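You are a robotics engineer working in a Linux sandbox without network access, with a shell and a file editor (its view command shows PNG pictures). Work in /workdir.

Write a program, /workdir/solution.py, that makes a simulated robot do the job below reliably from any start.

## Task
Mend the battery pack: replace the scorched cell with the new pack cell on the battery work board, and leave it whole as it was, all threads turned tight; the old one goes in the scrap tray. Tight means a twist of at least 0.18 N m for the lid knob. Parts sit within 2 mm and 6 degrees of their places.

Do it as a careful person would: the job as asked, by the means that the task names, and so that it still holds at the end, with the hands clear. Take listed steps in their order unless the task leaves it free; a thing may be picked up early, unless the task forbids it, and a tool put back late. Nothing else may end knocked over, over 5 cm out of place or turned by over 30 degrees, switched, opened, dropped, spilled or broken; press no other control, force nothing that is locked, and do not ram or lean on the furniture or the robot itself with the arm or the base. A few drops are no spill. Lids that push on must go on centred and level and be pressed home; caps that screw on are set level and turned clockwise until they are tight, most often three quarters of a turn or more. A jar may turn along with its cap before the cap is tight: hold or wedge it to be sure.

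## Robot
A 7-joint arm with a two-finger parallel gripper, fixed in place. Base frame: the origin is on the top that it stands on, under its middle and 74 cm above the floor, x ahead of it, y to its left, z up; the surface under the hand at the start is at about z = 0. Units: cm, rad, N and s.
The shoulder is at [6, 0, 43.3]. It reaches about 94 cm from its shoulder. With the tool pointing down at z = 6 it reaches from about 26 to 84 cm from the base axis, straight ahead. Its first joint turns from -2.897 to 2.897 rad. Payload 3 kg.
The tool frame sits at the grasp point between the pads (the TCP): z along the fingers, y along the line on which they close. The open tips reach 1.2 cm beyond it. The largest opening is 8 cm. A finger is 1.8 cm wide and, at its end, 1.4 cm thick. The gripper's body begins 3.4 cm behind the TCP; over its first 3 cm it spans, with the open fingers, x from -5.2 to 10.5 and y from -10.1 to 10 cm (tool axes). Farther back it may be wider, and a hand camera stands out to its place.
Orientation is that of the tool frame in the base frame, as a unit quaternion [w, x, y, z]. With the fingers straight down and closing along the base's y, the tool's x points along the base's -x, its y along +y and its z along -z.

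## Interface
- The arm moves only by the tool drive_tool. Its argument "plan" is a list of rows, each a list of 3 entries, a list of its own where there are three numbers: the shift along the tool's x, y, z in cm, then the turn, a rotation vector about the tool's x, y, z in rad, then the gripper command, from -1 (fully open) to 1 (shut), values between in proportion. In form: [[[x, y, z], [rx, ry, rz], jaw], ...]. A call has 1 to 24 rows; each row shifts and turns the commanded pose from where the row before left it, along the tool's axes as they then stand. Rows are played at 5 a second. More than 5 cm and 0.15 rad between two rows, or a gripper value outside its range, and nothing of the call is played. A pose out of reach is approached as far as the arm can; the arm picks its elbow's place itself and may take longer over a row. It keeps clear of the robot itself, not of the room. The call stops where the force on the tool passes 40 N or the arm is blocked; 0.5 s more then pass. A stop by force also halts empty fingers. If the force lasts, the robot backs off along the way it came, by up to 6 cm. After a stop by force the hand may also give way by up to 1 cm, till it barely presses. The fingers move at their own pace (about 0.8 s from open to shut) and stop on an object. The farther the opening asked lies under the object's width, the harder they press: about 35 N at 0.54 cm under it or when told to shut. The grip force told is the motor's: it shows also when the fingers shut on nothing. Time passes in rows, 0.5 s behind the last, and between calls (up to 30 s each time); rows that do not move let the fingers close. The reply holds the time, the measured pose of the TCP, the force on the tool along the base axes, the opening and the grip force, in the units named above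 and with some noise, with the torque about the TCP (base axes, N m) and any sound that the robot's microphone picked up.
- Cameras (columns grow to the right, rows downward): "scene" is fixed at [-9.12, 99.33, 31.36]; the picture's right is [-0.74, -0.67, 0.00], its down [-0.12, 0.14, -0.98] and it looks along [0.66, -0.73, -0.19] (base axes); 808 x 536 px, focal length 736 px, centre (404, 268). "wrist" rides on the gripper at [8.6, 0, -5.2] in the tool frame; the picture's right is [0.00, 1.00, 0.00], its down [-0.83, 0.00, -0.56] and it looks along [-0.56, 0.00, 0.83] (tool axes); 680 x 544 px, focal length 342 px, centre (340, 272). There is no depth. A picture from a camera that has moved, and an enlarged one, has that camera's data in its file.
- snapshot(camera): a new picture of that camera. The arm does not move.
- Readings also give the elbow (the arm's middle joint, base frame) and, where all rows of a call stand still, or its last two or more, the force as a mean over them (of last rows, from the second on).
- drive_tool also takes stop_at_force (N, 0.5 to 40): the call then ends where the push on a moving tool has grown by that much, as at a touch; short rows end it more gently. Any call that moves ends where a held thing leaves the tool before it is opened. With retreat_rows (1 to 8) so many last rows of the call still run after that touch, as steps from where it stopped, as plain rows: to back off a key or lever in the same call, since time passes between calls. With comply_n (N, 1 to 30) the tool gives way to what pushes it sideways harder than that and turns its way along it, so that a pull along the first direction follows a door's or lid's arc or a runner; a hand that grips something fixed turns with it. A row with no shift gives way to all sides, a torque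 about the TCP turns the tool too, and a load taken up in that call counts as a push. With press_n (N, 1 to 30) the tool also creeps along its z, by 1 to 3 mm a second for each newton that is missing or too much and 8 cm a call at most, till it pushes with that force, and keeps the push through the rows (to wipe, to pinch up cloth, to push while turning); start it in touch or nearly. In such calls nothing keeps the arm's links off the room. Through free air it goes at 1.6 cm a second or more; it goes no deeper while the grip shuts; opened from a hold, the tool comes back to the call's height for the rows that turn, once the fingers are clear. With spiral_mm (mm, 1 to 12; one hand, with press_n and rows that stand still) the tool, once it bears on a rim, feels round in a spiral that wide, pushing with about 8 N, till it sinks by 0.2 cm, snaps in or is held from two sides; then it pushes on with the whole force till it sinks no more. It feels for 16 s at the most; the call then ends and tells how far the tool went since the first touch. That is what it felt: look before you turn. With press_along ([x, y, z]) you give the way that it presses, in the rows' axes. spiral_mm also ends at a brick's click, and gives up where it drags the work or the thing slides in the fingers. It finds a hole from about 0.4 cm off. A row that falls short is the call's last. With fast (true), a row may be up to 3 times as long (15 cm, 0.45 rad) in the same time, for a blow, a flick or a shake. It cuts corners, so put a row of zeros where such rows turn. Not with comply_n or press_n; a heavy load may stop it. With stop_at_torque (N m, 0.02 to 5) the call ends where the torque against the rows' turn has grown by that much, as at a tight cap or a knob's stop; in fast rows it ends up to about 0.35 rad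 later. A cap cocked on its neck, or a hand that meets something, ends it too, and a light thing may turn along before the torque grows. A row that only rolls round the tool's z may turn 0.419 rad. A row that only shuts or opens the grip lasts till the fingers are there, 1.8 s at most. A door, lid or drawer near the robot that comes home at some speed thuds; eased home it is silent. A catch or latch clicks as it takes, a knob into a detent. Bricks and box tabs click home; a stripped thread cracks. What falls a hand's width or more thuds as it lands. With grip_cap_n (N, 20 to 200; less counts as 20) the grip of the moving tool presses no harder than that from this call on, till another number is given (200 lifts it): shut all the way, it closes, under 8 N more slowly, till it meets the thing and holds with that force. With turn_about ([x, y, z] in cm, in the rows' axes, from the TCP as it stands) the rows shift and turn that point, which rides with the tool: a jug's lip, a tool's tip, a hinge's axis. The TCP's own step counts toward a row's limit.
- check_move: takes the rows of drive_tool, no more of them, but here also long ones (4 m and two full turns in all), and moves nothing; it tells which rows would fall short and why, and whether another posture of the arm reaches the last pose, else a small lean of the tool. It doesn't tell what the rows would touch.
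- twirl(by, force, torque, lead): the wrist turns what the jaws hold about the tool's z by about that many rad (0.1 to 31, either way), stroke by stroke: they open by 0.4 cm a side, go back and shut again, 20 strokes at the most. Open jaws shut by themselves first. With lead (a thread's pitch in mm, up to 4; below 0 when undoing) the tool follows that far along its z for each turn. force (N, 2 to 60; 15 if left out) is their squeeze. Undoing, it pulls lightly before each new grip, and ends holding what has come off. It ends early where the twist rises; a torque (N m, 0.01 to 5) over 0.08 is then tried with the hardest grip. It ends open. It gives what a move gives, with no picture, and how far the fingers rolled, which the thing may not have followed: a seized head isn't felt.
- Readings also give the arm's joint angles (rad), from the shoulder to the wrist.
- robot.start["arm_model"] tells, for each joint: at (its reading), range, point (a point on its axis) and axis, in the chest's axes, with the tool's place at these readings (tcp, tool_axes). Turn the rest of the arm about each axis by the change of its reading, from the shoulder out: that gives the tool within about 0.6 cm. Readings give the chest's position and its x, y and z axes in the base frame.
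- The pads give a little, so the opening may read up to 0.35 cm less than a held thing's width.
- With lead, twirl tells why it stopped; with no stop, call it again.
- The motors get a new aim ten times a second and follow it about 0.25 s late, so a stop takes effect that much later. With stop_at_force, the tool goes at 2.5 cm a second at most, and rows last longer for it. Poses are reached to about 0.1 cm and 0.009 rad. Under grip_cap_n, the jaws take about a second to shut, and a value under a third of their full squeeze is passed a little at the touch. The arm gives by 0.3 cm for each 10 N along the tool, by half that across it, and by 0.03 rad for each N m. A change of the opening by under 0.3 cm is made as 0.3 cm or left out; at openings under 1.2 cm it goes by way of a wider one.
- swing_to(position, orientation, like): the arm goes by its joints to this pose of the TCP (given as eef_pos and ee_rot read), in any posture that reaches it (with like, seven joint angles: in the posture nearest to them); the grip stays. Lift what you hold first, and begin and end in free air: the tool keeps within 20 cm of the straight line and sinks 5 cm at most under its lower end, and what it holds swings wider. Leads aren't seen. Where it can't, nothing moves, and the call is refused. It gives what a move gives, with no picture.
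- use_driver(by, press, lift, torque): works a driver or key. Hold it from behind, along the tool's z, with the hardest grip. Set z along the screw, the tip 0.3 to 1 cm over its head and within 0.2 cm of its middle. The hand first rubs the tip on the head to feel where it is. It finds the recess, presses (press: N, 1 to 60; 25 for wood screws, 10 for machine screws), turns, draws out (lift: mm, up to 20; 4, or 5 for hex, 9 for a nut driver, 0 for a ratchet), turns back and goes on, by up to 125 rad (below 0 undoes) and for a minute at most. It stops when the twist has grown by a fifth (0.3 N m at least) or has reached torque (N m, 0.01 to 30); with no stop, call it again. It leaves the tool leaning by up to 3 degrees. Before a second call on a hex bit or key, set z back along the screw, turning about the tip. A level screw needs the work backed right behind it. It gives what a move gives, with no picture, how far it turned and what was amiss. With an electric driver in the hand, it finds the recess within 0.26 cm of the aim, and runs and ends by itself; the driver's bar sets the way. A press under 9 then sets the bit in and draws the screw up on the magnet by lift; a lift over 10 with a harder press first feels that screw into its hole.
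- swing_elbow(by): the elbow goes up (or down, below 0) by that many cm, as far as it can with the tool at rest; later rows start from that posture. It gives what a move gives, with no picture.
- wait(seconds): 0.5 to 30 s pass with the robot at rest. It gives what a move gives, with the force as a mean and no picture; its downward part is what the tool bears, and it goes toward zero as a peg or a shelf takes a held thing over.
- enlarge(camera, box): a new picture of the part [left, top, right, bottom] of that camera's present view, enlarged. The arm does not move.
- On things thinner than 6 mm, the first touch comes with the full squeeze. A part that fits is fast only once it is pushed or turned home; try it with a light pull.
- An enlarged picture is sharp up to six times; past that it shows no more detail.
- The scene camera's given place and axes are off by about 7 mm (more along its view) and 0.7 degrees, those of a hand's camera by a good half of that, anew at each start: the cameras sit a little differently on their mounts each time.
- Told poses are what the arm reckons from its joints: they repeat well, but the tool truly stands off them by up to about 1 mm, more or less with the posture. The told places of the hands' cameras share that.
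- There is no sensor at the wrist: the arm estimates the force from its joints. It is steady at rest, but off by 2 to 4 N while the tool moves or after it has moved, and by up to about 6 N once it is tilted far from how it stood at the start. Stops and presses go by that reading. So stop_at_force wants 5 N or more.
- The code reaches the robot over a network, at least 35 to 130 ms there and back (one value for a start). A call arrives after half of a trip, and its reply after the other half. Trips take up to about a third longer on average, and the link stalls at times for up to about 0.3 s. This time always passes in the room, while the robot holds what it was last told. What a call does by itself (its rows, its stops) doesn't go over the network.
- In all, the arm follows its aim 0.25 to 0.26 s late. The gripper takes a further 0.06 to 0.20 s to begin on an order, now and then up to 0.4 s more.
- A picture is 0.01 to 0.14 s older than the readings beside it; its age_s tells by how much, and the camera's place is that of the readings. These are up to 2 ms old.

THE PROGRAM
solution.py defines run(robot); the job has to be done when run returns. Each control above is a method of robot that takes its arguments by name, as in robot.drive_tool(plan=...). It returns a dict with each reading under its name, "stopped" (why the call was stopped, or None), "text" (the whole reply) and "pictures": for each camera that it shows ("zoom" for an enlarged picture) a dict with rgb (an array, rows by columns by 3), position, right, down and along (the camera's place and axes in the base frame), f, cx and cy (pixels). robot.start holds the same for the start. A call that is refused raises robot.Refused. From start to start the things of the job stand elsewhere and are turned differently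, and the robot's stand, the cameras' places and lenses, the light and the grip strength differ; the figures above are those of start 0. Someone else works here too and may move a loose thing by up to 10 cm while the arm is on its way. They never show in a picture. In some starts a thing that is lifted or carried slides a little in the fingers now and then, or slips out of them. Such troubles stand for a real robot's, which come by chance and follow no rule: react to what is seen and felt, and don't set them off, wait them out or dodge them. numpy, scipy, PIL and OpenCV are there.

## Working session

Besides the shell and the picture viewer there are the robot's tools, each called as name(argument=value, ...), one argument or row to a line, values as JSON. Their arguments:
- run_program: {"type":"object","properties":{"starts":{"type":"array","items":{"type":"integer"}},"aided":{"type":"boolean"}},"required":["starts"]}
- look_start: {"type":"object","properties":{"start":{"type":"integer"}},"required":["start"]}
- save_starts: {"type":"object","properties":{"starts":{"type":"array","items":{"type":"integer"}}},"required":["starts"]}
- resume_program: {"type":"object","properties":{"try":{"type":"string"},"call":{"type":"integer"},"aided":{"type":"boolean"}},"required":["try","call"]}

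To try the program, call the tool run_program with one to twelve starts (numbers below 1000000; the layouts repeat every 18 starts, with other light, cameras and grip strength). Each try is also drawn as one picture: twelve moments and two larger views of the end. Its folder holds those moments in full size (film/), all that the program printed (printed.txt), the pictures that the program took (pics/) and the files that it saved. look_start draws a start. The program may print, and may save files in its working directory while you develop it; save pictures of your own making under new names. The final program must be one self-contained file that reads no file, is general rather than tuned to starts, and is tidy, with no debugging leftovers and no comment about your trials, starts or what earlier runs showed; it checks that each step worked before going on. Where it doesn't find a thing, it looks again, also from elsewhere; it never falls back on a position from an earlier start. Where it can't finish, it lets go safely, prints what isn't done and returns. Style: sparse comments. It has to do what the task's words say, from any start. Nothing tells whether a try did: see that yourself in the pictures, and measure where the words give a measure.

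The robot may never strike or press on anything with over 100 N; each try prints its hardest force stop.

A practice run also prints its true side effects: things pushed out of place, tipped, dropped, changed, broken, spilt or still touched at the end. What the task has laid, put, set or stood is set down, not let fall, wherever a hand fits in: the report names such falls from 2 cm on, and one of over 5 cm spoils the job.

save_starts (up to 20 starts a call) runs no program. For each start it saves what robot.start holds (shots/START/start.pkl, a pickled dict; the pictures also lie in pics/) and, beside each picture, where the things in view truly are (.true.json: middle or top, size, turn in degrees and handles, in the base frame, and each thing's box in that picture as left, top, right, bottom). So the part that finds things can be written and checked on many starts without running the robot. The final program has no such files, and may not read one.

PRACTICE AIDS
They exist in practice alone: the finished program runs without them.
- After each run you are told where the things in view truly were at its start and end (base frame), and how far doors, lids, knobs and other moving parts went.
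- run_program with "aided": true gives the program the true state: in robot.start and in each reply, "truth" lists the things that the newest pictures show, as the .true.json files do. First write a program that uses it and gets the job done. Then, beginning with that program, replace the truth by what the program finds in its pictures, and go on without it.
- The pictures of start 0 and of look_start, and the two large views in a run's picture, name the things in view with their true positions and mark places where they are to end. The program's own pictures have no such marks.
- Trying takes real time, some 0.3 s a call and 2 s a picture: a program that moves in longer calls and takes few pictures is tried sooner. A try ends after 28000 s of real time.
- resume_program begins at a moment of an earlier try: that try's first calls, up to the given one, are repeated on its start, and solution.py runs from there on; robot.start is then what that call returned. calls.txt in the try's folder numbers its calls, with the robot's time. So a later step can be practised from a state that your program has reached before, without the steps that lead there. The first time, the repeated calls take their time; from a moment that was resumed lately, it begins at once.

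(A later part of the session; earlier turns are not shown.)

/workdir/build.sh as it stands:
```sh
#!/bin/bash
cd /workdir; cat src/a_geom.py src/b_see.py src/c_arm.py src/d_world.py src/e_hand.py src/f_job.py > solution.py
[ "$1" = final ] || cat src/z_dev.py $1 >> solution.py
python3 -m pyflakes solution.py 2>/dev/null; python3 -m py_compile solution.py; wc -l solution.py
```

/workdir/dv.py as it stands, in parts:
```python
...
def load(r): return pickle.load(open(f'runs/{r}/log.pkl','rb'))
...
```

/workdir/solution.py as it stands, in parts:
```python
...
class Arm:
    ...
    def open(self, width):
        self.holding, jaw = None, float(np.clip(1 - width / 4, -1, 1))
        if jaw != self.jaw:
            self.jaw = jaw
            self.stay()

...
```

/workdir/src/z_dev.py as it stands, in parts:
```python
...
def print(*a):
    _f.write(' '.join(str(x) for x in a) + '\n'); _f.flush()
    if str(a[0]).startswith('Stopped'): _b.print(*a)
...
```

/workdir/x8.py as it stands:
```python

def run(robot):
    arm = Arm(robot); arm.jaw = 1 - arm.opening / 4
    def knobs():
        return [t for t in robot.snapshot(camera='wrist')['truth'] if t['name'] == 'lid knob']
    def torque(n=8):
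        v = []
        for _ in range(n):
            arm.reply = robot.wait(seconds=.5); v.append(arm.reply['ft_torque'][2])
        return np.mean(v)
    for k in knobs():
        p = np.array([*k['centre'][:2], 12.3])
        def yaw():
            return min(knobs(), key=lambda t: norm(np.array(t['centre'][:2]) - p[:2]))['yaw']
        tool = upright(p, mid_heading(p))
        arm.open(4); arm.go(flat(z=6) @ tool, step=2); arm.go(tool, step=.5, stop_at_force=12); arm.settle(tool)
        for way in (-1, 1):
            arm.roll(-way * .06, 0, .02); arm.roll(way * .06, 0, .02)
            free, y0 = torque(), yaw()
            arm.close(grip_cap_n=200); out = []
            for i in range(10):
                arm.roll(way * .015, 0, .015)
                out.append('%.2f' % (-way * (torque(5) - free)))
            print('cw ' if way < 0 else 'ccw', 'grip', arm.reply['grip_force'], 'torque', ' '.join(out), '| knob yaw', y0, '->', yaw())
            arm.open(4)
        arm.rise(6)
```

run_program(
  starts=[48,49,50,51,52,53,54,55,56,57,58,59],
)

```text
start 48: the program ran to its end; ended at 861 s after 586 calls; force stops 0; side effects: none; picture: runs/037_start48/film.png
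truly, at the start (base frame, cm): pack cell middle [61.2, 6.3, 5.4], turned 45.0 degrees; pack cell middle [62.7, 7.8, 5.4], turned 45.0 degrees; pack cell middle [64.2, 9.3, 5.4], turned 45.0 degrees; pack cell middle [54.9, -0.6, 4.7], turned 101.0 degrees; pack cell middle [67.2, 12.4, 5.4], turned 45.0 degrees; pack lid middle [64.2, 9.3, 9.6], turned 45.0 degrees; lid knob middle [59.4, 4.5, 11.4], turned 45.0 degrees; lid knob middle [69.0, 14.1, 11.4], turned 45.0 degrees; scorched cell middle [65.7, 10.8, 5.4], turned 45.0 degrees; scrap top [78.1, 24.4, 1.8], turned 45.0 degrees; battery pack leaflet middle [45.1, 29.8, 13.3], turned 47.0 degrees; battery work board middle [60.7, 12.9, 1.6], turned 45.0 degrees
truly, at the end (base frame, cm): pack cell middle [61.1, 6.3, 5.5], turned 44.0 degrees; pack cell middle [62.7, 7.8, 5.5], turned 45.0 degrees; pack cell middle [64.2, 9.3, 5.4], turned 45.0 degrees; pack cell middle [65.7, 10.8, 5.4], turned -37.0 degrees; pack cell middle [67.2, 12.3, 5.4], turned 45.0 degrees; pack lid middle [64.2, 9.3, 9.6], turned 44.0 degrees; lid knob middle [59.3, 4.5, 11.4], turned -174.0 degrees; lid knob middle [69.0, 14.1, 11.4], turned 152.0 degrees; scorched cell middle [78.1, 24.4, 5.1], turned 46.0 degrees; scrap top [78.1, 24.4, 1.8], turned 45.0 degrees; cell case middle [64.2, 9.3, 6.4], turned 44.0 degrees; battery work board middle [60.7, 12.9, 1.6], turned 45.0 degrees; scrap tray middle [78.1, 24.4, 2.5], turned 45.0 degrees; battery pack leaflet middle [45.1, 29.8, 13.3], turned 47.0 degrees

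start 49: the program ran to its end; ended at 821 s after 539 calls; force stops 0; side effects: none; picture: runs/037_start49/film.png
truly, at the start (base frame, cm): pack cell middle [57.6, 16.9, 5.4], turned 45.0 degrees; pack cell middle [59.1, 18.4, 5.4], turned 45.0 degrees; pack cell middle [60.7, 19.9, 5.4], turned 45.0 degrees; pack cell middle [40.9, 4.9, 4.7], turned -21.0 degrees; pack cell middle [63.7, 23.0, 5.4], turned 45.0 degrees; pack lid middle [60.7, 19.9, 9.6], turned 45.0 degrees; lid knob middle [55.9, 15.1, 11.4], turned 45.0 degrees; lid knob middle [65.5, 24.7, 11.4], turned 45.0 degrees; scorched cell middle [62.2, 21.5, 5.4], turned 45.0 degrees; scrap top [74.6, 35.0, 1.8], turned 45.0 degrees
truly, at the end (base frame, cm): pack cell middle [57.6, 16.9, 5.5], turned 45.0 degrees; pack cell middle [59.2, 18.4, 5.5], turned 45.0 degrees; pack cell middle [60.7, 19.9, 5.4], turned 45.0 degrees; pack cell middle [62.2, 21.4, 5.4], turned -2.0 degrees; pack cell middle [63.7, 22.9, 5.4], turned 45.0 degrees; pack lid middle [60.6, 20.0, 9.6], turned 44.0 degrees; lid knob middle [55.8, 15.2, 11.4], turned -164.0 degrees; lid knob middle [65.5, 24.7, 11.4], turned 162.0 degrees; scorched cell middle [71.8, 32.2, 5.1], turned 101.0 degrees; scrap top [74.6, 35.0, 1.8], turned 45.0 degrees; cell case middle [60.6, 19.9, 6.4], turned 45.0 degrees; battery work board middle [57.1, 23.5, 1.6], turned 45.0 degrees; scrap tray middle [74.6, 35.0, 2.5], turned 45.0 degrees; battery pack leaflet middle [41.2, 39.8, 13.3], turned 45.0 degrees

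start 50: the program ran to its end; ended at 905 s after 582 calls; force stops 0; side effects: none; picture: runs/037_start50/film.png
truly, at the start (base frame, cm): pack cell middle [54.1, 6.3, 5.4], turned 45.0 degrees; pack cell middle [55.6, 7.8, 5.4], turned 45.0 degrees; pack cell middle [57.1, 9.3, 5.4], turned 45.0 degrees; pack cell middle [46.3, -6.3, 4.7], turned -125.0 degrees; pack cell middle [60.2, 12.4, 5.4], turned 45.0 degrees; pack lid middle [57.1, 9.3, 9.6], turned 45.0 degrees; lid knob middle [52.3, 4.5, 11.4], turned 45.0 degrees; lid knob middle [61.9, 14.1, 11.4], turned 45.0 degrees; scorched cell middle [58.7, 10.8, 5.4], turned 45.0 degrees; scrap top [71.1, 24.4, 1.8], turned 45.0 degrees; cell case middle [57.1, 9.3, 6.4], turned 45.0 degrees; battery work board middle [53.6, 12.9, 1.6], turned 45.0 degrees; battery pack leaflet middle [35.3, 27.8, 13.3], turned 38.0 degrees
truly, at the end (base frame, cm): pack cell middle [54.1, 6.3, 5.5], turned 45.0 degrees; pack cell middle [55.6, 7.8, 5.5], turned 45.0 degrees; pack cell middle [57.1, 9.3, 5.4], turned 45.0 degrees; pack cell middle [58.7, 10.8, 5.4], turned 160.0 degrees; pack cell middle [60.2, 12.3, 5.4], turned 44.0 degrees; pack lid middle [57.1, 9.3, 9.6], turned 44.0 degrees; lid knob middle [52.3, 4.6, 11.4], turned -179.0 degrees; lid knob middle [62.0, 14.1, 11.4], turned 150.0 degrees; scorched cell middle [71.2, 25.0, 5.1], turned 46.0 degrees; scrap top [71.1, 24.4, 1.8], turned 45.0 degrees; cell case middle [57.1, 9.3, 6.4], turned 45.0 degrees; battery work board middle [53.6, 12.9, 1.6], turned 45.0 degrees; scrap tray middle [71.1, 24.4, 2.5], turned 45.0 degrees; battery pack leaflet middle [35.3, 27.8, 13.3], turned 38.0 degrees

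start 51: the program ran to its end; ended at 920 s after 596 calls; force stops 0; side effects: none; picture: runs/037_start51/film.png
truly, at the start (base frame, cm): pack cell middle [37.7, -33.8, 5.4], turned 0.0 degrees; pack cell middle [39.8, -33.8, 5.4], turned 0.0 degrees; pack cell middle [42.0, -33.8, 5.4], turned 0.0 degrees; pack cell middle [17.5, -42.5, 0.9], turned 3.0 degrees; pack cell middle [46.3, -33.8, 5.4], turned 0.0 degrees; pack lid middle [42.0, -33.8, 9.6], turned 0.0 degrees; lid knob middle [35.2, -33.8, 11.4], turned 0.0 degrees; lid knob middle [48.8, -33.8, 11.4], turned 0.0 degrees; scorched cell middle [44.1, -33.8, 5.4], turned 0.0 degrees; scrap top [58.4, -32.4, 1.8], turned 100.0 degrees; battery pack leaflet middle [42.0, -8.0, 13.3], turned 0.0 degrees; cell case middle [42.0, -33.8, 6.4], turned 0.0 degrees; battery work board middle [42.0, -28.8, 1.6], turned 0.0 degrees; scrap tray middle [58.4, -32.4, 2.5], turned 100.0 degrees
truly, at the end (base frame, cm): pack cell middle [37.7, -33.7, 5.5], turned 0.0 degrees; pack cell middle [39.8, -33.8, 5.5], turned -1.0 degrees; pack cell middle [42.0, -33.8, 5.4], turned -1.0 degrees; pack cell middle [44.2, -33.8, 5.4], turned 29.0 degrees; pack cell middle [46.3, -33.8, 5.4], turned -2.0 degrees; pack lid middle [42.0, -33.8, 9.6], turned -1.0 degrees; lid knob middle [35.2, -33.7, 11.4], turned 136.0 degrees; lid knob middle [48.8, -33.9, 11.4], turned 148.0 degrees; scorched cell middle [58.7, -32.4, 5.1], turned 55.0 degrees; scrap top [58.4, -32.4, 1.8], turned 100.0 degrees; cell case middle [42.0, -33.8, 6.4], turned -1.0 degrees; scrap tray middle [58.4, -32.4, 2.5], turned 100.0 degrees; battery work board middle [42.0, -28.8, 1.6], turned 0.0 degrees; battery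 pack leaflet middle [42.0, -8.0, 13.3], turned 0.0 degrees

start 52: the program ran to its end; ended at 964 s after 614 calls; force stops 0; side effects: none; picture: runs/037_start52/film.png
truly, at the start (base frame, cm): pack cell middle [57.6, 2.8, 5.4], turned 45.0 degrees; pack cell middle [59.1, 4.3, 5.4], turned 45.0 degrees; pack cell middle [60.7, 5.8, 5.4], turned 45.0 degrees; pack cell middle [50.9, -15.8, 0.9], turned -117.0 degrees; pack cell middle [63.7, 8.9, 5.4], turned 45.0 degrees; pack lid middle [60.7, 5.8, 9.6], turned 45.0 degrees; lid knob middle [55.9, 1.0, 11.4], turned 45.0 degrees; lid knob middle [65.5, 10.6, 11.4], turned 45.0 degrees; scorched cell middle [62.2, 7.3, 5.4], turned 45.0 degrees; scrap top [74.6, 20.9, 1.8], turned 45.0 degrees; battery pack leaflet middle [39.6, 24.5, 13.3], turned 51.0 degrees; battery work board middle [57.1, 9.4, 1.6], turned 45.0 degrees; cell case middle [60.7, 5.8, 6.4], turned 45.0 degrees
truly, at the end (base frame, cm): pack cell middle [57.6, 2.8, 5.5], turned 45.0 degrees; pack cell middle [59.2, 4.3, 5.5], turned 45.0 degrees; pack cell middle [60.7, 5.8, 5.4], turned 45.0 degrees; pack cell middle [62.2, 7.3, 5.4], turned 116.0 degrees; pack cell middle [63.7, 8.8, 5.4], turned 45.0 degrees; pack lid middle [60.7, 5.8, 9.6], turned 44.0 degrees; lid knob middle [55.8, 1.1, 11.4], turned 177.0 degrees; lid knob middle [65.5, 10.6, 11.4], turned 154.0 degrees; scorched cell middle [74.7, 20.7, 5.1], turned 55.0 degrees; scrap top [74.6, 20.9, 1.8], turned 45.0 degrees; cell case middle [60.7, 5.8, 6.4], turned 45.0 degrees; battery work board middle [57.1, 9.4, 1.6], turned 45.0 degrees; scrap tray middle [74.6, 20.9, 2.5], turned 45.0 degrees; battery pack leaflet middle [39.6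, 24.5, 13.3], turned 51.0 degrees

start 53: the program ran to its end; ended at 772 s after 534 calls; force stops 0; side effects: none; picture: runs/037_start53/film.png
truly, at the start (base frame, cm): pack cell middle [61.2, 6.3, 5.4], turned 45.0 degrees; pack cell middle [62.7, 7.8, 5.4], turned 45.0 degrees; pack cell middle [64.2, 9.3, 5.4], turned 45.0 degrees; pack cell middle [53.4, -4.9, 4.7], turned 30.0 degrees; pack cell middle [67.2, 12.4, 5.4], turned 45.0 degrees; pack lid middle [64.2, 9.3, 9.6], turned 45.0 degrees; lid knob middle [59.4, 4.5, 11.4], turned 45.0 degrees; lid knob middle [69.0, 14.1, 11.4], turned 45.0 degrees; scorched cell middle [65.7, 10.8, 5.4], turned 45.0 degrees; scrap top [78.1, 24.4, 1.8], turned 45.0 degrees; cell case middle [64.2, 9.3, 6.4], turned 45.0 degrees; battery work board middle [60.7, 12.9, 1.6], turned 45.0 degrees
truly, at the end (base frame, cm): pack cell middle [61.1, 6.3, 5.5], turned 44.0 degrees; pack cell middle [62.7, 7.8, 5.5], turned 45.0 degrees; pack cell middle [64.2, 9.3, 5.4], turned 45.0 degrees; pack cell middle [65.7, 10.8, 5.4], turned 48.0 degrees; pack cell middle [67.2, 12.3, 5.4], turned 45.0 degrees; pack lid middle [64.1, 9.4, 9.6], turned 44.0 degrees; lid knob middle [59.3, 4.5, 11.4], turned -174.0 degrees; lid knob middle [69.0, 14.1, 11.4], turned -150.0 degrees; scorched cell middle [78.1, 24.3, 5.1], turned 46.0 degrees; scrap top [78.1, 24.4, 1.8], turned 45.0 degrees; cell case middle [64.2, 9.3, 6.4], turned 45.0 degrees; battery work board middle [60.7, 12.9, 1.6], turned 45.0 degrees; scrap tray middle [78.1, 24.4, 2.5], turned 45.0 degrees; battery pack leaflet middle [43.9, 28.2, 13.3], turned 50.0 degrees

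start 54: the program ran to its end; ended at 803 s after 571 calls; force stops 0; side effects: none; picture: runs/037_start54/film.png
truly, at the start (base frame, cm): pack cell middle [47.3, 38.8, 5.4], turned 180.0 degrees; pack cell middle [45.2, 38.8, 5.4], turned 180.0 degrees; pack cell middle [43.0, 38.8, 5.4], turned 180.0 degrees; pack cell middle [66.1, 41.4, 4.7], turned 138.0 degrees; pack cell middle [38.7, 38.8, 5.4], turned 180.0 degrees; pack lid middle [43.0, 38.8, 9.6], turned 180.0 degrees; lid knob middle [49.8, 38.8, 11.4], turned 180.0 degrees; lid knob middle [36.2, 38.8, 11.4], turned 180.0 degrees; scorched cell middle [40.9, 38.8, 5.4], turned 180.0 degrees; scrap top [22.5, 38.0, 1.8], turned 180.0 degrees; cell case middle [43.0, 38.8, 6.4], turned 180.0 degrees; battery work board middle [43.0, 33.8, 1.6], turned -180.0 degrees; scrap tray middle [22.5, 38.0, 2.5], turned 180.0 degrees; battery pack leaflet middle [46.7, 11.2, 13.3], turned 176.0 degrees
truly, at the end (base frame, cm): pack cell middle [47.3, 38.8, 5.5], turned 180.0 degrees; pack cell middle [45.1, 38.8, 5.5], turned -180.0 degrees; pack cell middle [43.0, 38.8, 5.4], turned -180.0 degrees; pack cell middle [40.9, 38.9, 5.4], turned 164.0 degrees; pack cell middle [38.7, 38.8, 5.4], turned 180.0 degrees; pack lid middle [42.9, 38.8, 9.6], turned 179.0 degrees; lid knob middle [49.8, 38.7, 11.4], turned -102.0 degrees; lid knob middle [36.2, 38.8, 11.4], turned 151.0 degrees; scorched cell middle [22.6, 37.7, 5.1], turned 136.0 degrees; scrap top [22.5, 38.0, 1.8], turned 180.0 degrees; cell case middle [43.0, 38.8, 6.4], turned 180.0 degrees; battery work board middle [43.0, 33.8, 1.6], turned 180.0 degrees; scrap tray middle [22.5, 38.0, 2.5], turned 180.0 degrees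; battery pack leaflet middle [46.7, 11.2, 13.3], turned 176.0 degrees

start 55: the program ran to its end; ended at 1047 s after 646 calls; force stops 0; side effects: none; picture: runs/037_start55/film.png
truly, at the start (base frame, cm): pack cell middle [61.2, 6.3, 5.4], turned 45.0 degrees; pack cell middle [62.7, 7.8, 5.4], turned 45.0 degrees; pack cell middle [64.2, 9.4, 5.4], turned 45.0 degrees; pack cell middle [48.7, -5.8, 4.7], turned 165.0 degrees; pack cell middle [67.2, 12.4, 5.4], turned 45.0 degrees; pack lid middle [64.2, 9.4, 9.6], turned 45.0 degrees; lid knob middle [59.4, 4.5, 11.4], turned 45.0 degrees; lid knob middle [69.0, 14.2, 11.4], turned 45.0 degrees; scorched cell middle [65.7, 10.9, 5.4], turned 45.0 degrees; scrap top [78.1, 24.4, 1.8], turned 45.0 degrees; battery pack leaflet middle [42.5, 27.1, 13.3], turned 42.0 degrees
truly, at the end (base frame, cm): pack cell middle [61.1, 6.3, 5.5], turned 45.0 degrees; pack cell middle [62.7, 7.9, 5.5], turned 45.0 degrees; pack cell middle [64.2, 9.4, 5.4], turned 45.0 degrees; pack cell middle [65.8, 10.9, 5.4], turned -177.0 degrees; pack cell middle [67.2, 12.3, 5.4], turned 44.0 degrees; pack lid middle [64.2, 9.3, 9.6], turned 44.0 degrees; lid knob middle [59.3, 4.6, 11.4], turned -175.0 degrees; lid knob middle [69.0, 14.1, 11.4], turned 145.0 degrees; scorched cell middle [78.1, 24.4, 5.1], turned 46.0 degrees; scrap top [78.1, 24.4, 1.8], turned 45.0 degrees; cell case middle [64.2, 9.3, 6.4], turned 45.0 degrees; battery work board middle [60.7, 12.9, 1.6], turned 45.0 degrees; scrap tray middle [78.1, 24.4, 2.5], turned 45.0 degrees; battery pack leaflet middle [42.5, 27.1, 13.3], turned 42.0 degrees

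start 56: the program ran to its end; ended at 851 s after 576 calls; force stops 0; side effects: none; picture: runs/037_start56/film.png
truly, at the start (base frame, cm): pack cell middle [64.7, 9.8, 5.4], turned 45.0 degrees; pack cell middle [66.2, 11.3, 5.4], turned 45.0 degrees; pack cell middle [67.7, 12.9, 5.4], turned 45.0 degrees; pack cell middle [64.8, -1.8, 3.3], turned -103.0 degrees; pack cell middle [70.8, 15.9, 5.4], turned 45.0 degrees; pack lid middle [67.7, 12.9, 9.6], turned 45.0 degrees; lid knob middle [62.9, 8.1, 11.4], turned 45.0 degrees; lid knob middle [72.5, 17.7, 11.4], turned 45.0 degrees; scorched cell middle [69.3, 14.4, 5.4], turned 45.0 degrees; scrap top [79.9, 22.8, 1.8], turned -44.0 degrees; battery pack leaflet middle [48.3, 31.6, 13.3], turned 46.0 degrees; cell case middle [67.7, 12.9, 6.4], turned 45.0 degrees; battery work board middle [64.2, 16.4, 1.6], turned 45.0 degrees
truly, at the end (base frame, cm): pack cell middle [64.7, 9.9, 5.5], turned 46.0 degrees; pack cell middle [66.3, 11.4, 5.5], turned 45.0 degrees; pack cell middle [67.8, 12.9, 5.4], turned 45.0 degrees; pack cell middle [69.3, 14.4, 5.4], turned -121.0 degrees; pack cell middle [70.8, 15.9, 5.4], turned 47.0 degrees; pack lid middle [67.8, 12.9, 9.6], turned 44.0 degrees; lid knob middle [62.9, 8.1, 11.4], turned -176.0 degrees; lid knob middle [72.6, 17.7, 11.4], turned -152.0 degrees; scorched cell middle [79.9, 22.7, 5.1], turned 92.0 degrees; scrap top [79.9, 22.8, 1.8], turned -44.0 degrees; cell case middle [67.8, 12.9, 6.4], turned 45.0 degrees; scrap tray middle [79.9, 22.8, 2.5], turned -44.0 degrees; battery work board middle [64.2, 16.4, 1.6], turned 45.0 degrees; battery pack leaflet middle [48.3, 31.6, 13.3], turned 46.0 degrees

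start 57: the program ran to its end; ended at 798 s after 558 calls; force stops 0; side effects: none; picture: runs/037_start57/film.png
truly, at the start (base frame, cm): pack cell middle [57.7, -23.8, 5.4], turned 0.0 degrees; pack cell middle [59.8, -23.8, 5.4], turned 0.0 degrees; pack cell middle [62.0, -23.8, 5.4], turned 0.0 degrees; pack cell middle [73.9, -24.7, 4.7], turned 129.0 degrees; pack cell middle [66.3, -23.8, 5.4], turned 0.0 degrees; pack lid middle [62.0, -23.8, 9.6], turned 0.0 degrees; lid knob middle [55.2, -23.8, 11.4], turned 0.0 degrees; lid knob middle [68.8, -23.8, 11.4], turned 0.0 degrees; scorched cell middle [64.1, -23.8, 5.4], turned 0.0 degrees; scrap top [82.5, -23.0, 1.8], turned 0.0 degrees; battery pack leaflet middle [61.8, 3.1, 13.3], turned 1.0 degrees
truly, at the end (base frame, cm): pack cell middle [57.7, -23.7, 5.5], turned -1.0 degrees; pack cell middle [59.8, -23.8, 5.5], turned -1.0 degrees; pack cell middle [62.0, -23.8, 5.4], turned 0.0 degrees; pack cell middle [64.1, -23.9, 5.4], turned 129.0 degrees; pack cell middle [66.3, -23.9, 5.4], turned -1.0 degrees; pack lid middle [62.0, -23.7, 9.6], turned -1.0 degrees; lid knob middle [55.2, -23.8, 11.5], turned 103.0 degrees; lid knob middle [68.8, -23.9, 11.4], turned 57.0 degrees; scorched cell middle [78.6, -22.9, 5.1], turned 46.0 degrees; scrap top [82.5, -23.0, 1.8], turned 0.0 degrees; cell case middle [62.0, -23.8, 6.4], turned -1.0 degrees; battery work board middle [62.0, -18.8, 1.6], turned 0.0 degrees; scrap tray middle [82.5, -23.0, 2.5], turned 0.0 degrees; battery pack leaflet middle [61.8, 3.1, 13.3], turned 1.0 degrees

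start 58: the program ran to its end; ended at 800 s after 543 calls; force stops 0; side effects: none; picture: runs/037_start58/film.png
truly, at the start (base frame, cm): pack cell middle [61.2, 6.3, 5.4], turned 45.0 degrees; pack cell middle [62.7, 7.8, 5.4], turned 45.0 degrees; pack cell middle [64.2, 9.4, 5.4], turned 45.0 degrees; pack cell middle [66.3, -1.4, 3.3], turned -7.0 degrees; pack cell middle [67.2, 12.4, 5.4], turned 45.0 degrees; pack lid middle [64.2, 9.4, 9.6], turned 45.0 degrees; lid knob middle [59.4, 4.5, 11.4], turned 45.0 degrees; lid knob middle [69.0, 14.2, 11.4], turned 45.0 degrees; scorched cell middle [65.7, 10.9, 5.4], turned 45.0 degrees; scrap top [78.1, 24.4, 1.8], turned 45.0 degrees; battery pack leaflet middle [43.0, 26.8, 13.3], turned 46.0 degrees; cell case middle [64.2, 9.4, 6.4], turned 45.0 degrees; battery work board middle [60.7, 12.9, 1.6], turned 45.0 degrees
truly, at the end (base frame, cm): pack cell middle [61.1, 6.3, 5.5], turned 45.0 degrees; pack cell middle [62.7, 7.8, 5.5], turned 45.0 degrees; pack cell middle [64.2, 9.3, 5.4], turned 45.0 degrees; pack cell middle [65.7, 10.9, 5.4], turned -66.0 degrees; pack cell middle [67.2, 12.3, 5.4], turned 44.0 degrees; pack lid middle [64.1, 9.4, 9.6], turned 44.0 degrees; lid knob middle [59.3, 4.6, 11.4], turned -137.0 degrees; lid knob middle [69.0, 14.1, 11.4], turned 152.0 degrees; scorched cell middle [78.1, 24.3, 5.1], turned 46.0 degrees; scrap top [78.1, 24.4, 1.8], turned 45.0 degrees; cell case middle [64.2, 9.3, 6.4], turned 45.0 degrees; battery work board middle [60.7, 12.9, 1.6], turned 45.0 degrees; scrap tray middle [78.1, 24.4, 2.5], turned 45.0 degrees; battery pack leaflet middle [43.0, 26.8, 13.3], turned 46.0 degrees

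start 59: the program ran to its end; ended at 861 s after 615 calls; force stops 0; side effects: none; picture: runs/037_start59/film.png
truly, at the start (base frame, cm): pack cell middle [61.2, 6.3, 5.4], turned 45.0 degrees; pack cell middle [62.7, 7.8, 5.4], turned 45.0 degrees; pack cell middle [64.2, 9.4, 5.4], turned 45.0 degrees; pack cell middle [62.1, -2.5, 3.3], turned 52.0 degrees; pack cell middle [67.2, 12.4, 5.4], turned 45.0 degrees; pack lid middle [64.2, 9.4, 9.6], turned 45.0 degrees; lid knob middle [59.4, 4.5, 11.4], turned 45.0 degrees; lid knob middle [69.0, 14.2, 11.4], turned 45.0 degrees; scorched cell middle [65.7, 10.9, 5.4], turned 45.0 degrees; scrap top [78.1, 24.4, 1.8], turned 45.0 degrees; battery pack leaflet middle [43.7, 27.1, 13.3], turned 45.0 degrees; battery work board middle [60.7, 12.9, 1.6], turned 45.0 degrees; cell case middle [64.2, 9.4, 6.4], turned 45.0 degrees
truly, at the end (base frame, cm): pack cell middle [61.2, 6.3, 5.5], turned 45.0 degrees; pack cell middle [62.7, 7.8, 5.5], turned 45.0 degrees; pack cell middle [64.2, 9.3, 5.4], turned 45.0 degrees; pack cell middle [65.8, 10.8, 5.4], turned 5.0 degrees; pack cell middle [67.2, 12.3, 5.4], turned 45.0 degrees; pack lid middle [64.2, 9.4, 9.6], turned 44.0 degrees; lid knob middle [59.3, 4.6, 11.4], turned 130.0 degrees; lid knob middle [69.0, 14.1, 11.4], turned 146.0 degrees; scorched cell middle [77.9, 24.5, 5.1], turned 46.0 degrees; scrap top [78.1, 24.4, 1.8], turned 45.0 degrees; cell case middle [64.2, 9.3, 6.4], turned 45.0 degrees; battery work board middle [60.7, 12.9, 1.6], turned 45.0 degrees; scrap tray middle [78.1, 24.4, 2.5], turned 45.0 degrees; battery pack leaflet middle [43.7, 27.1, 13.3], turned 45.0 degrees
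```

```bash
cd /workdir && for d in runs/037_start*; do echo "$d: $(wc -c < $d/printed.txt) $(head -c 200 $d/printed.txt)"; done; python3 chk.py 037 && ls -la v/chk.png; cat chk.py
```

```text
runs/037_start48: 0 
runs/037_start49: 0 
runs/037_start50: 0 
runs/037_start51: 0 
runs/037_start52: 0 
runs/037_start53: 0 
runs/037_start54: 0 
runs/037_start55: 0 
runs/037_start56: 0 
runs/037_start57: 0 
runs/037_start58: 0 
runs/037_start59: 0 
-rw-r--r-- 1 agent agent 907649 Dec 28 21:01 v/chk.png
"""chk.py prefix: montage per run of the last picture with bare cells and the last with the bare contact board"""
import sys,glob,json,cv2,numpy as np
from dv import lib
g=lib('a_geom','b_see'); globals().update(g)
PACK={0:(43,38.8,180),1:(64.2,9.4,45),2:(67.7,12.9,45),3:(62,-23.8,0),4:(64.2,9.3,45),5:(64.2,9.4,45),6:(53.6,20,45),7:(53.6,19.9,45),8:(71.3,16.4,45),9:(60.7,20,45),10:(64.2,16.4,45),11:(64.2,16.4,45),13:(60.7,19.9,45),14:(57.1,9.4,45),15:(42,-33.8,0),16:(60.7,5.8,45),17:(64.2,9.4,45)}
import world; j=world.world(12); PACK[12]=(*j.bench.T[:2,3],np.degrees(heading(j.bench.T)))
rows=[]
for run in sorted(glob.glob(f'runs/{sys.argv[1]}_start*'),key=lambda r:int(r.split('start')[1])):
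    k=int(run.split('start')[1]); x,y,a=PACK[k%18]; T=flat(x,y,0,np.radians(a)); best={}
    for f in sorted(glob.glob(run+'/pics/*_wrist.png'),key=lambda f:int(f.split('/')[-1].split('_')[0])):
        m=json.load(open(f[:-4]+'.json')); pic={**m,'rgb':cv2.imread(f)[...,::-1].copy()}
        for a_,b_ in (('f','focal_px'),('position','pos')): pic.setdefault(a_,m.get(b_))
        try: v=View(pic,Camera())
        except Exception as e: print(m); raise
        L=apply(inv(T),v.tool[:3,3])
        if np.hypot(*L[:2])>1 or not 16<L[2]<17: continue
        rgb=v.rgb; P=lambda pts:sample(rgb,v.project(apply(T,pts)))
        if share(P([[0,0,10.1],[.5,0,10.1]]),'yellow').max()>.5: best['pcb']=(v,9.1,f)
        elif share(P([[s+dx,0,8.6] for s in SLOTS for dx in (-.8,.8,.75,-.75)]),'purple').mean()>.15 and share(P([[0,0,10.7],[3,0,10.7]]),'grey').min()<.5: best['cells']=(v,8.7,f)
    tiles=[]
    for key in ('cells','pcb'):
        if key in best:
            v,z,f=best[key]; t=v.plan(v.raw,T@flat(z=z),np.arange(-8.5,8.5,.055),np.arange(2.2,-2.2,-.055)).copy()
            cv2.putText(t,f"{k} #{f.split('/')[-1][:3]}",(2,12),0,.42,(255,255,0),1)
        else: t=np.zeros((80,310,3),np.uint8)
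        tiles.append(cv2.resize(t,(310,80)))
    rows.append(np.hstack(tiles))
if len(rows)%2: rows.append(rows[0]*0)
n=len(rows)//2
cv2.imwrite('v/chk.png',np.hstack([np.vstack(rows[:n]),np.vstack(rows[n:])])[...,::-1])
```

View /workdir/v/chk.png

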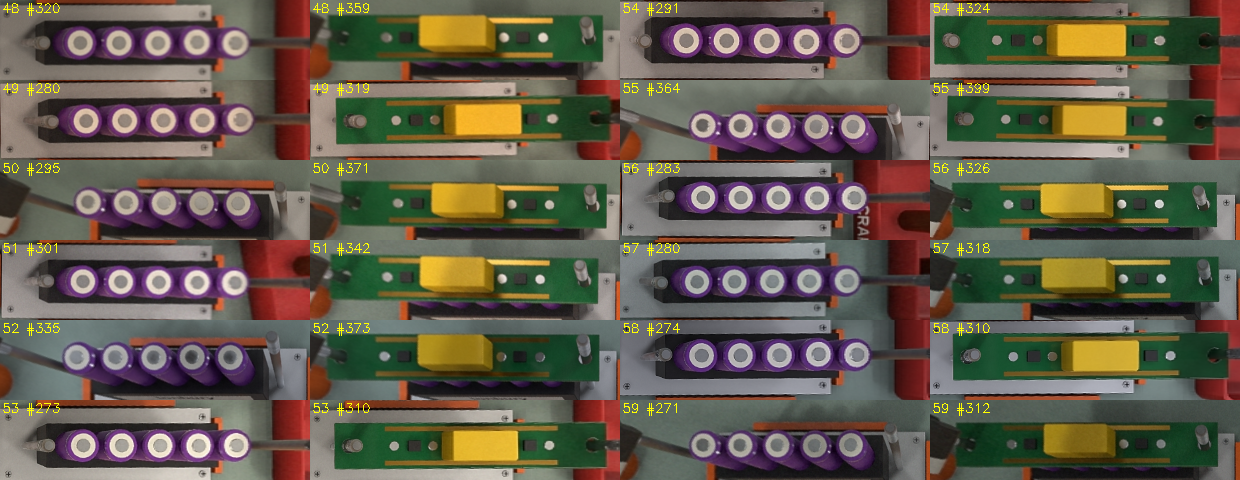

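View /workdir/runs/037_start57/film.png

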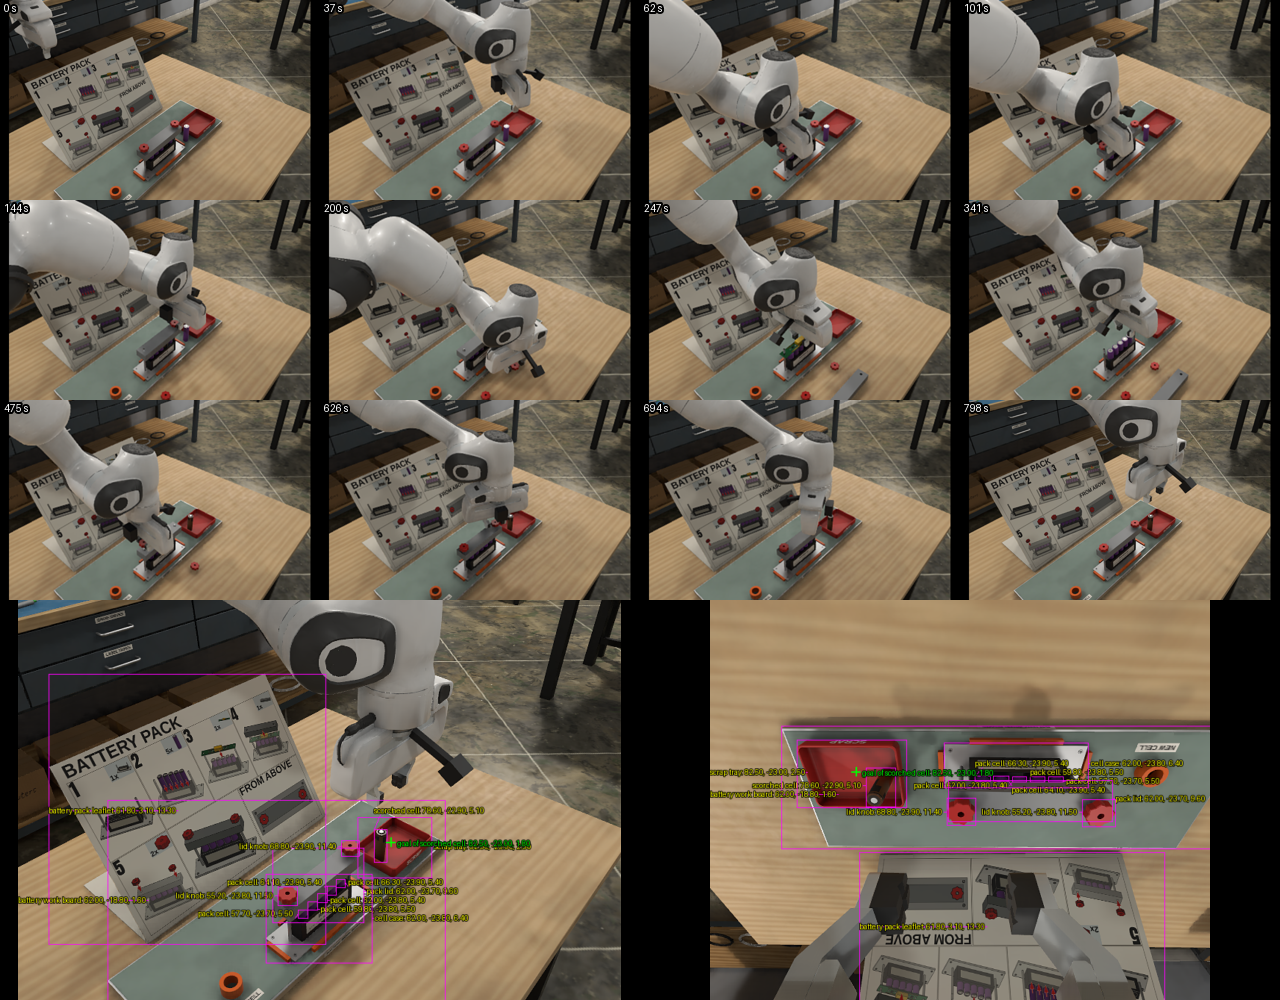

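```bash
cd /workdir && python3 - <<'E'
import json,glob
for f in sorted(glob.glob('shots/*/pics/*.true.json'))[:40]:
    d=json.load(open(f))
    items=d if isinstance(d,list) else d.get('things',d)
    hit=[t for t in items if isinstance(t,dict) and 'scrap' in t.get('name','')]
    if len(hit)==2:
        print(f); [print(t) for t in hit]; break
E
tail -3 runs/037_start57/calls.txt | cut -c1-200; grep -n "def in_tray" -A8 solution.py; cat old/final_031.py x8.py > solution.py; tail -25 solution.py | head -3
```

```text
shots/0/pics/000_scene.true.json
{'name': 'scrap', 'top': [22.5, 38.0, 1.8], 'size': [11.4, 8.4], 'yaw': 180.0}
{'name': 'scrap tray', 'centre': [22.5, 38.0, 2.5], 'size': [12.0, 9.0, 2.2], 'yaw': 180.0, 'tilt': 0, 'foot_top_z': [1.4, 3.6], 'box': [514, 413, 671, 496]}
556 795.8 s drive_tool
557 795.8 s snapshot
558 798.1 s drive_tool
913:    def in_tray(self, p):
914-        return self.tray.T is not None and (np.abs(apply(inv(self.tray.T), p)[:2]) < [5.4, 3.9]).all()
915-
916-    def in_pack(self, part):
917-        return (np.abs(apply(inv(self.case.T), part.skin)[:, :2]) < [9.5, 3.7]).all(1).any()
918-
919-    def level(self, p):
920-        """The height of what a thing at p would rest on."""
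921-        if self.in_tray(p):
def run(robot):
    arm = Arm(robot); arm.jaw = 1 - arm.opening / 4
    def knobs():
```

resume_program(
  try="037_start57",
  call=558,
  aided=true,
)

```text
start 57: the program ran to its end; ended at 1117 s after 314 calls; force stops 0; side effects: none; picture: runs/038_start57/film.png
truly, at the start (base frame, cm): pack cell middle [57.7, -23.8, 5.4], turned 0.0 degrees; pack cell middle [59.8, -23.8, 5.4], turned 0.0 degrees; pack cell middle [62.0, -23.8, 5.4], turned 0.0 degrees; pack cell middle [73.9, -24.7, 4.7], turned 129.0 degrees; pack cell middle [66.3, -23.8, 5.4], turned 0.0 degrees; pack lid middle [62.0, -23.8, 9.6], turned 0.0 degrees; lid knob middle [55.2, -23.8, 11.4], turned 0.0 degrees; lid knob middle [68.8, -23.8, 11.4], turned 0.0 degrees; scorched cell middle [64.1, -23.8, 5.4], turned 0.0 degrees; scrap top [82.5, -23.0, 1.8], turned 0.0 degrees; battery pack leaflet middle [61.8, 3.1, 13.3], turned 1.0 degrees
truly, at the end (base frame, cm): pack cell middle [57.7, -23.8, 5.5], turned 0.0 degrees; pack cell middle [59.9, -23.8, 5.5], turned 0.0 degrees; pack cell middle [62.0, -23.8, 5.5], turned 0.0 degrees; pack cell middle [64.1, -23.9, 5.4], turned 129.0 degrees; pack cell middle [66.3, -23.8, 5.4], turned 0.0 degrees; pack lid middle [62.0, -23.8, 9.6], turned 0.0 degrees; lid knob middle [55.2, -23.9, 11.5], turned 112.0 degrees; lid knob middle [68.8, -23.8, 11.4], turned 66.0 degrees; scorched cell middle [78.6, -22.9, 5.1], turned 46.0 degrees; scrap top [82.5, -23.0, 1.8], turned 0.0 degrees; cell case middle [62.0, -23.8, 6.4], turned 0.0 degrees; battery work board middle [62.0, -18.8, 1.6], turned 0.0 degrees; scrap tray middle [82.5, -23.0, 2.5], turned 0.0 degrees; battery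 pack leaflet middle [61.8, 3.1, 13.3], turned 1.0 degrees
cw  grip 38.6 torque 0.38 0.51 0.50 0.57 0.52 0.42 0.39 0.34 0.39 0.27 | knob yaw 103.0 -> 103.0
ccw grip 38.0 torque 0.10 0.15 0.15 0.14 0.16 0.15 0.09 0.18 0.07 0.06 | knob yaw 103.0 -> 112.0
cw  grip 38.3 torque 0.32 0.33 0.31 0.31 0.32 0.35 0.40 0.32 0.20 0.16 | knob yaw 58.0 -> 57.0
ccw grip 38.5 torque 0.07 0.07 0.10 0.06 0.06 0.06 0.02 0.05 0.04 0.06 | knob yaw 57.0 -> 66.0
```

```bash
cd /workdir && ./build.sh final && cmp solution.py old/final_031.py && echo "identical to the tested build" && python3 -c "
import ast,sys
src=open('solution.py').read(); t=ast.parse(src)
print('run defs:',sum(isinstance(n,ast.FunctionDef) and n.name=='run' for n in t.body))
print([ast.unparse(n) for n in t.body if isinstance(n,(ast.Import,ast.ImportFrom))])
" && grep -n -i "truth\|pickle\|imwrite\|imread\|np.load\|np.save" solution.py; tail -42 solution.py
```

```text
1838 solution.py
identical to the tested build
run defs: 1
['from collections import Counter, namedtuple', 'from contextlib import suppress', 'from itertools import product', 'from operator import itemgetter', 'import cv2', 'import numpy as np', 'from scipy import ndimage', 'from scipy.spatial.distance import cdist', 'from scipy.spatial.transform import Rotation']
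        return norm(part.T[:2, 3] - seat[:2, 3]) < .25 and np.abs(raised).max() < (.25 if shape is KNOB else .35)

    # The whole

    def steps(self):
        """What there is to do, in order: a description, an attempt and its arguments."""
        knobs = list(zip(self.knobs, STUDS))
        return [('find the pack, the new cell and the tray', self.survey),
                *((f'take off the {part.name}', self.remove, part) for part in (*self.knobs, self.lid, self.contact)),
                ('tell which cell is scorched', self.find_scorched),
                ('put the scorched cell in the tray', self.scrap),
                ('put the new cell in', self.renew),
                ('put back the contact board', self.mount, self.contact, 0, CONTACT_SEAT, STUD_TOP - .2),
                ('put back the lid', self.mount, self.lid, 0, LID_SEAT, STUD_TOP),
                *((f'screw on the {knob.name}', self.screw_on, knob, x) for knob, x in knobs),
                *((f'tighten the {knob.name}', self.fasten, knob, x) for knob, x in (*knobs[::-1], knobs[1]))]

    def withdraw(self):
        """Sets down what is still held and takes the hand away."""
        arm = self.arm
        with suppress(Trouble, Lost, self.robot.Refused):
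            if self.held:
                self.park()
        with suppress(Lost, self.robot.Refused):
            if arm.holding:
                arm.rise(-arm.aim[2, 3], step=.5, stop_at_force=8)
        with suppress(self.robot.Refused):
            if arm.jaw == 1:
                self.let_go()
            arm.rise(max(26 - arm.aim[2, 3], 0), step=2)


def run(robot):
    mender = Mender(robot)
    steps = mender.steps()
    try:
        while steps:
            mender.persist(*steps[0][1:])
            steps.pop(0)
    except (Trouble, robot.Refused, ValueError, cv2.error) as trouble:
        print(f'Stopped: {trouble}. Not done:', '; '.join(dict.fromkeys(step[0] for step in steps)))
    mender.withdraw()
```

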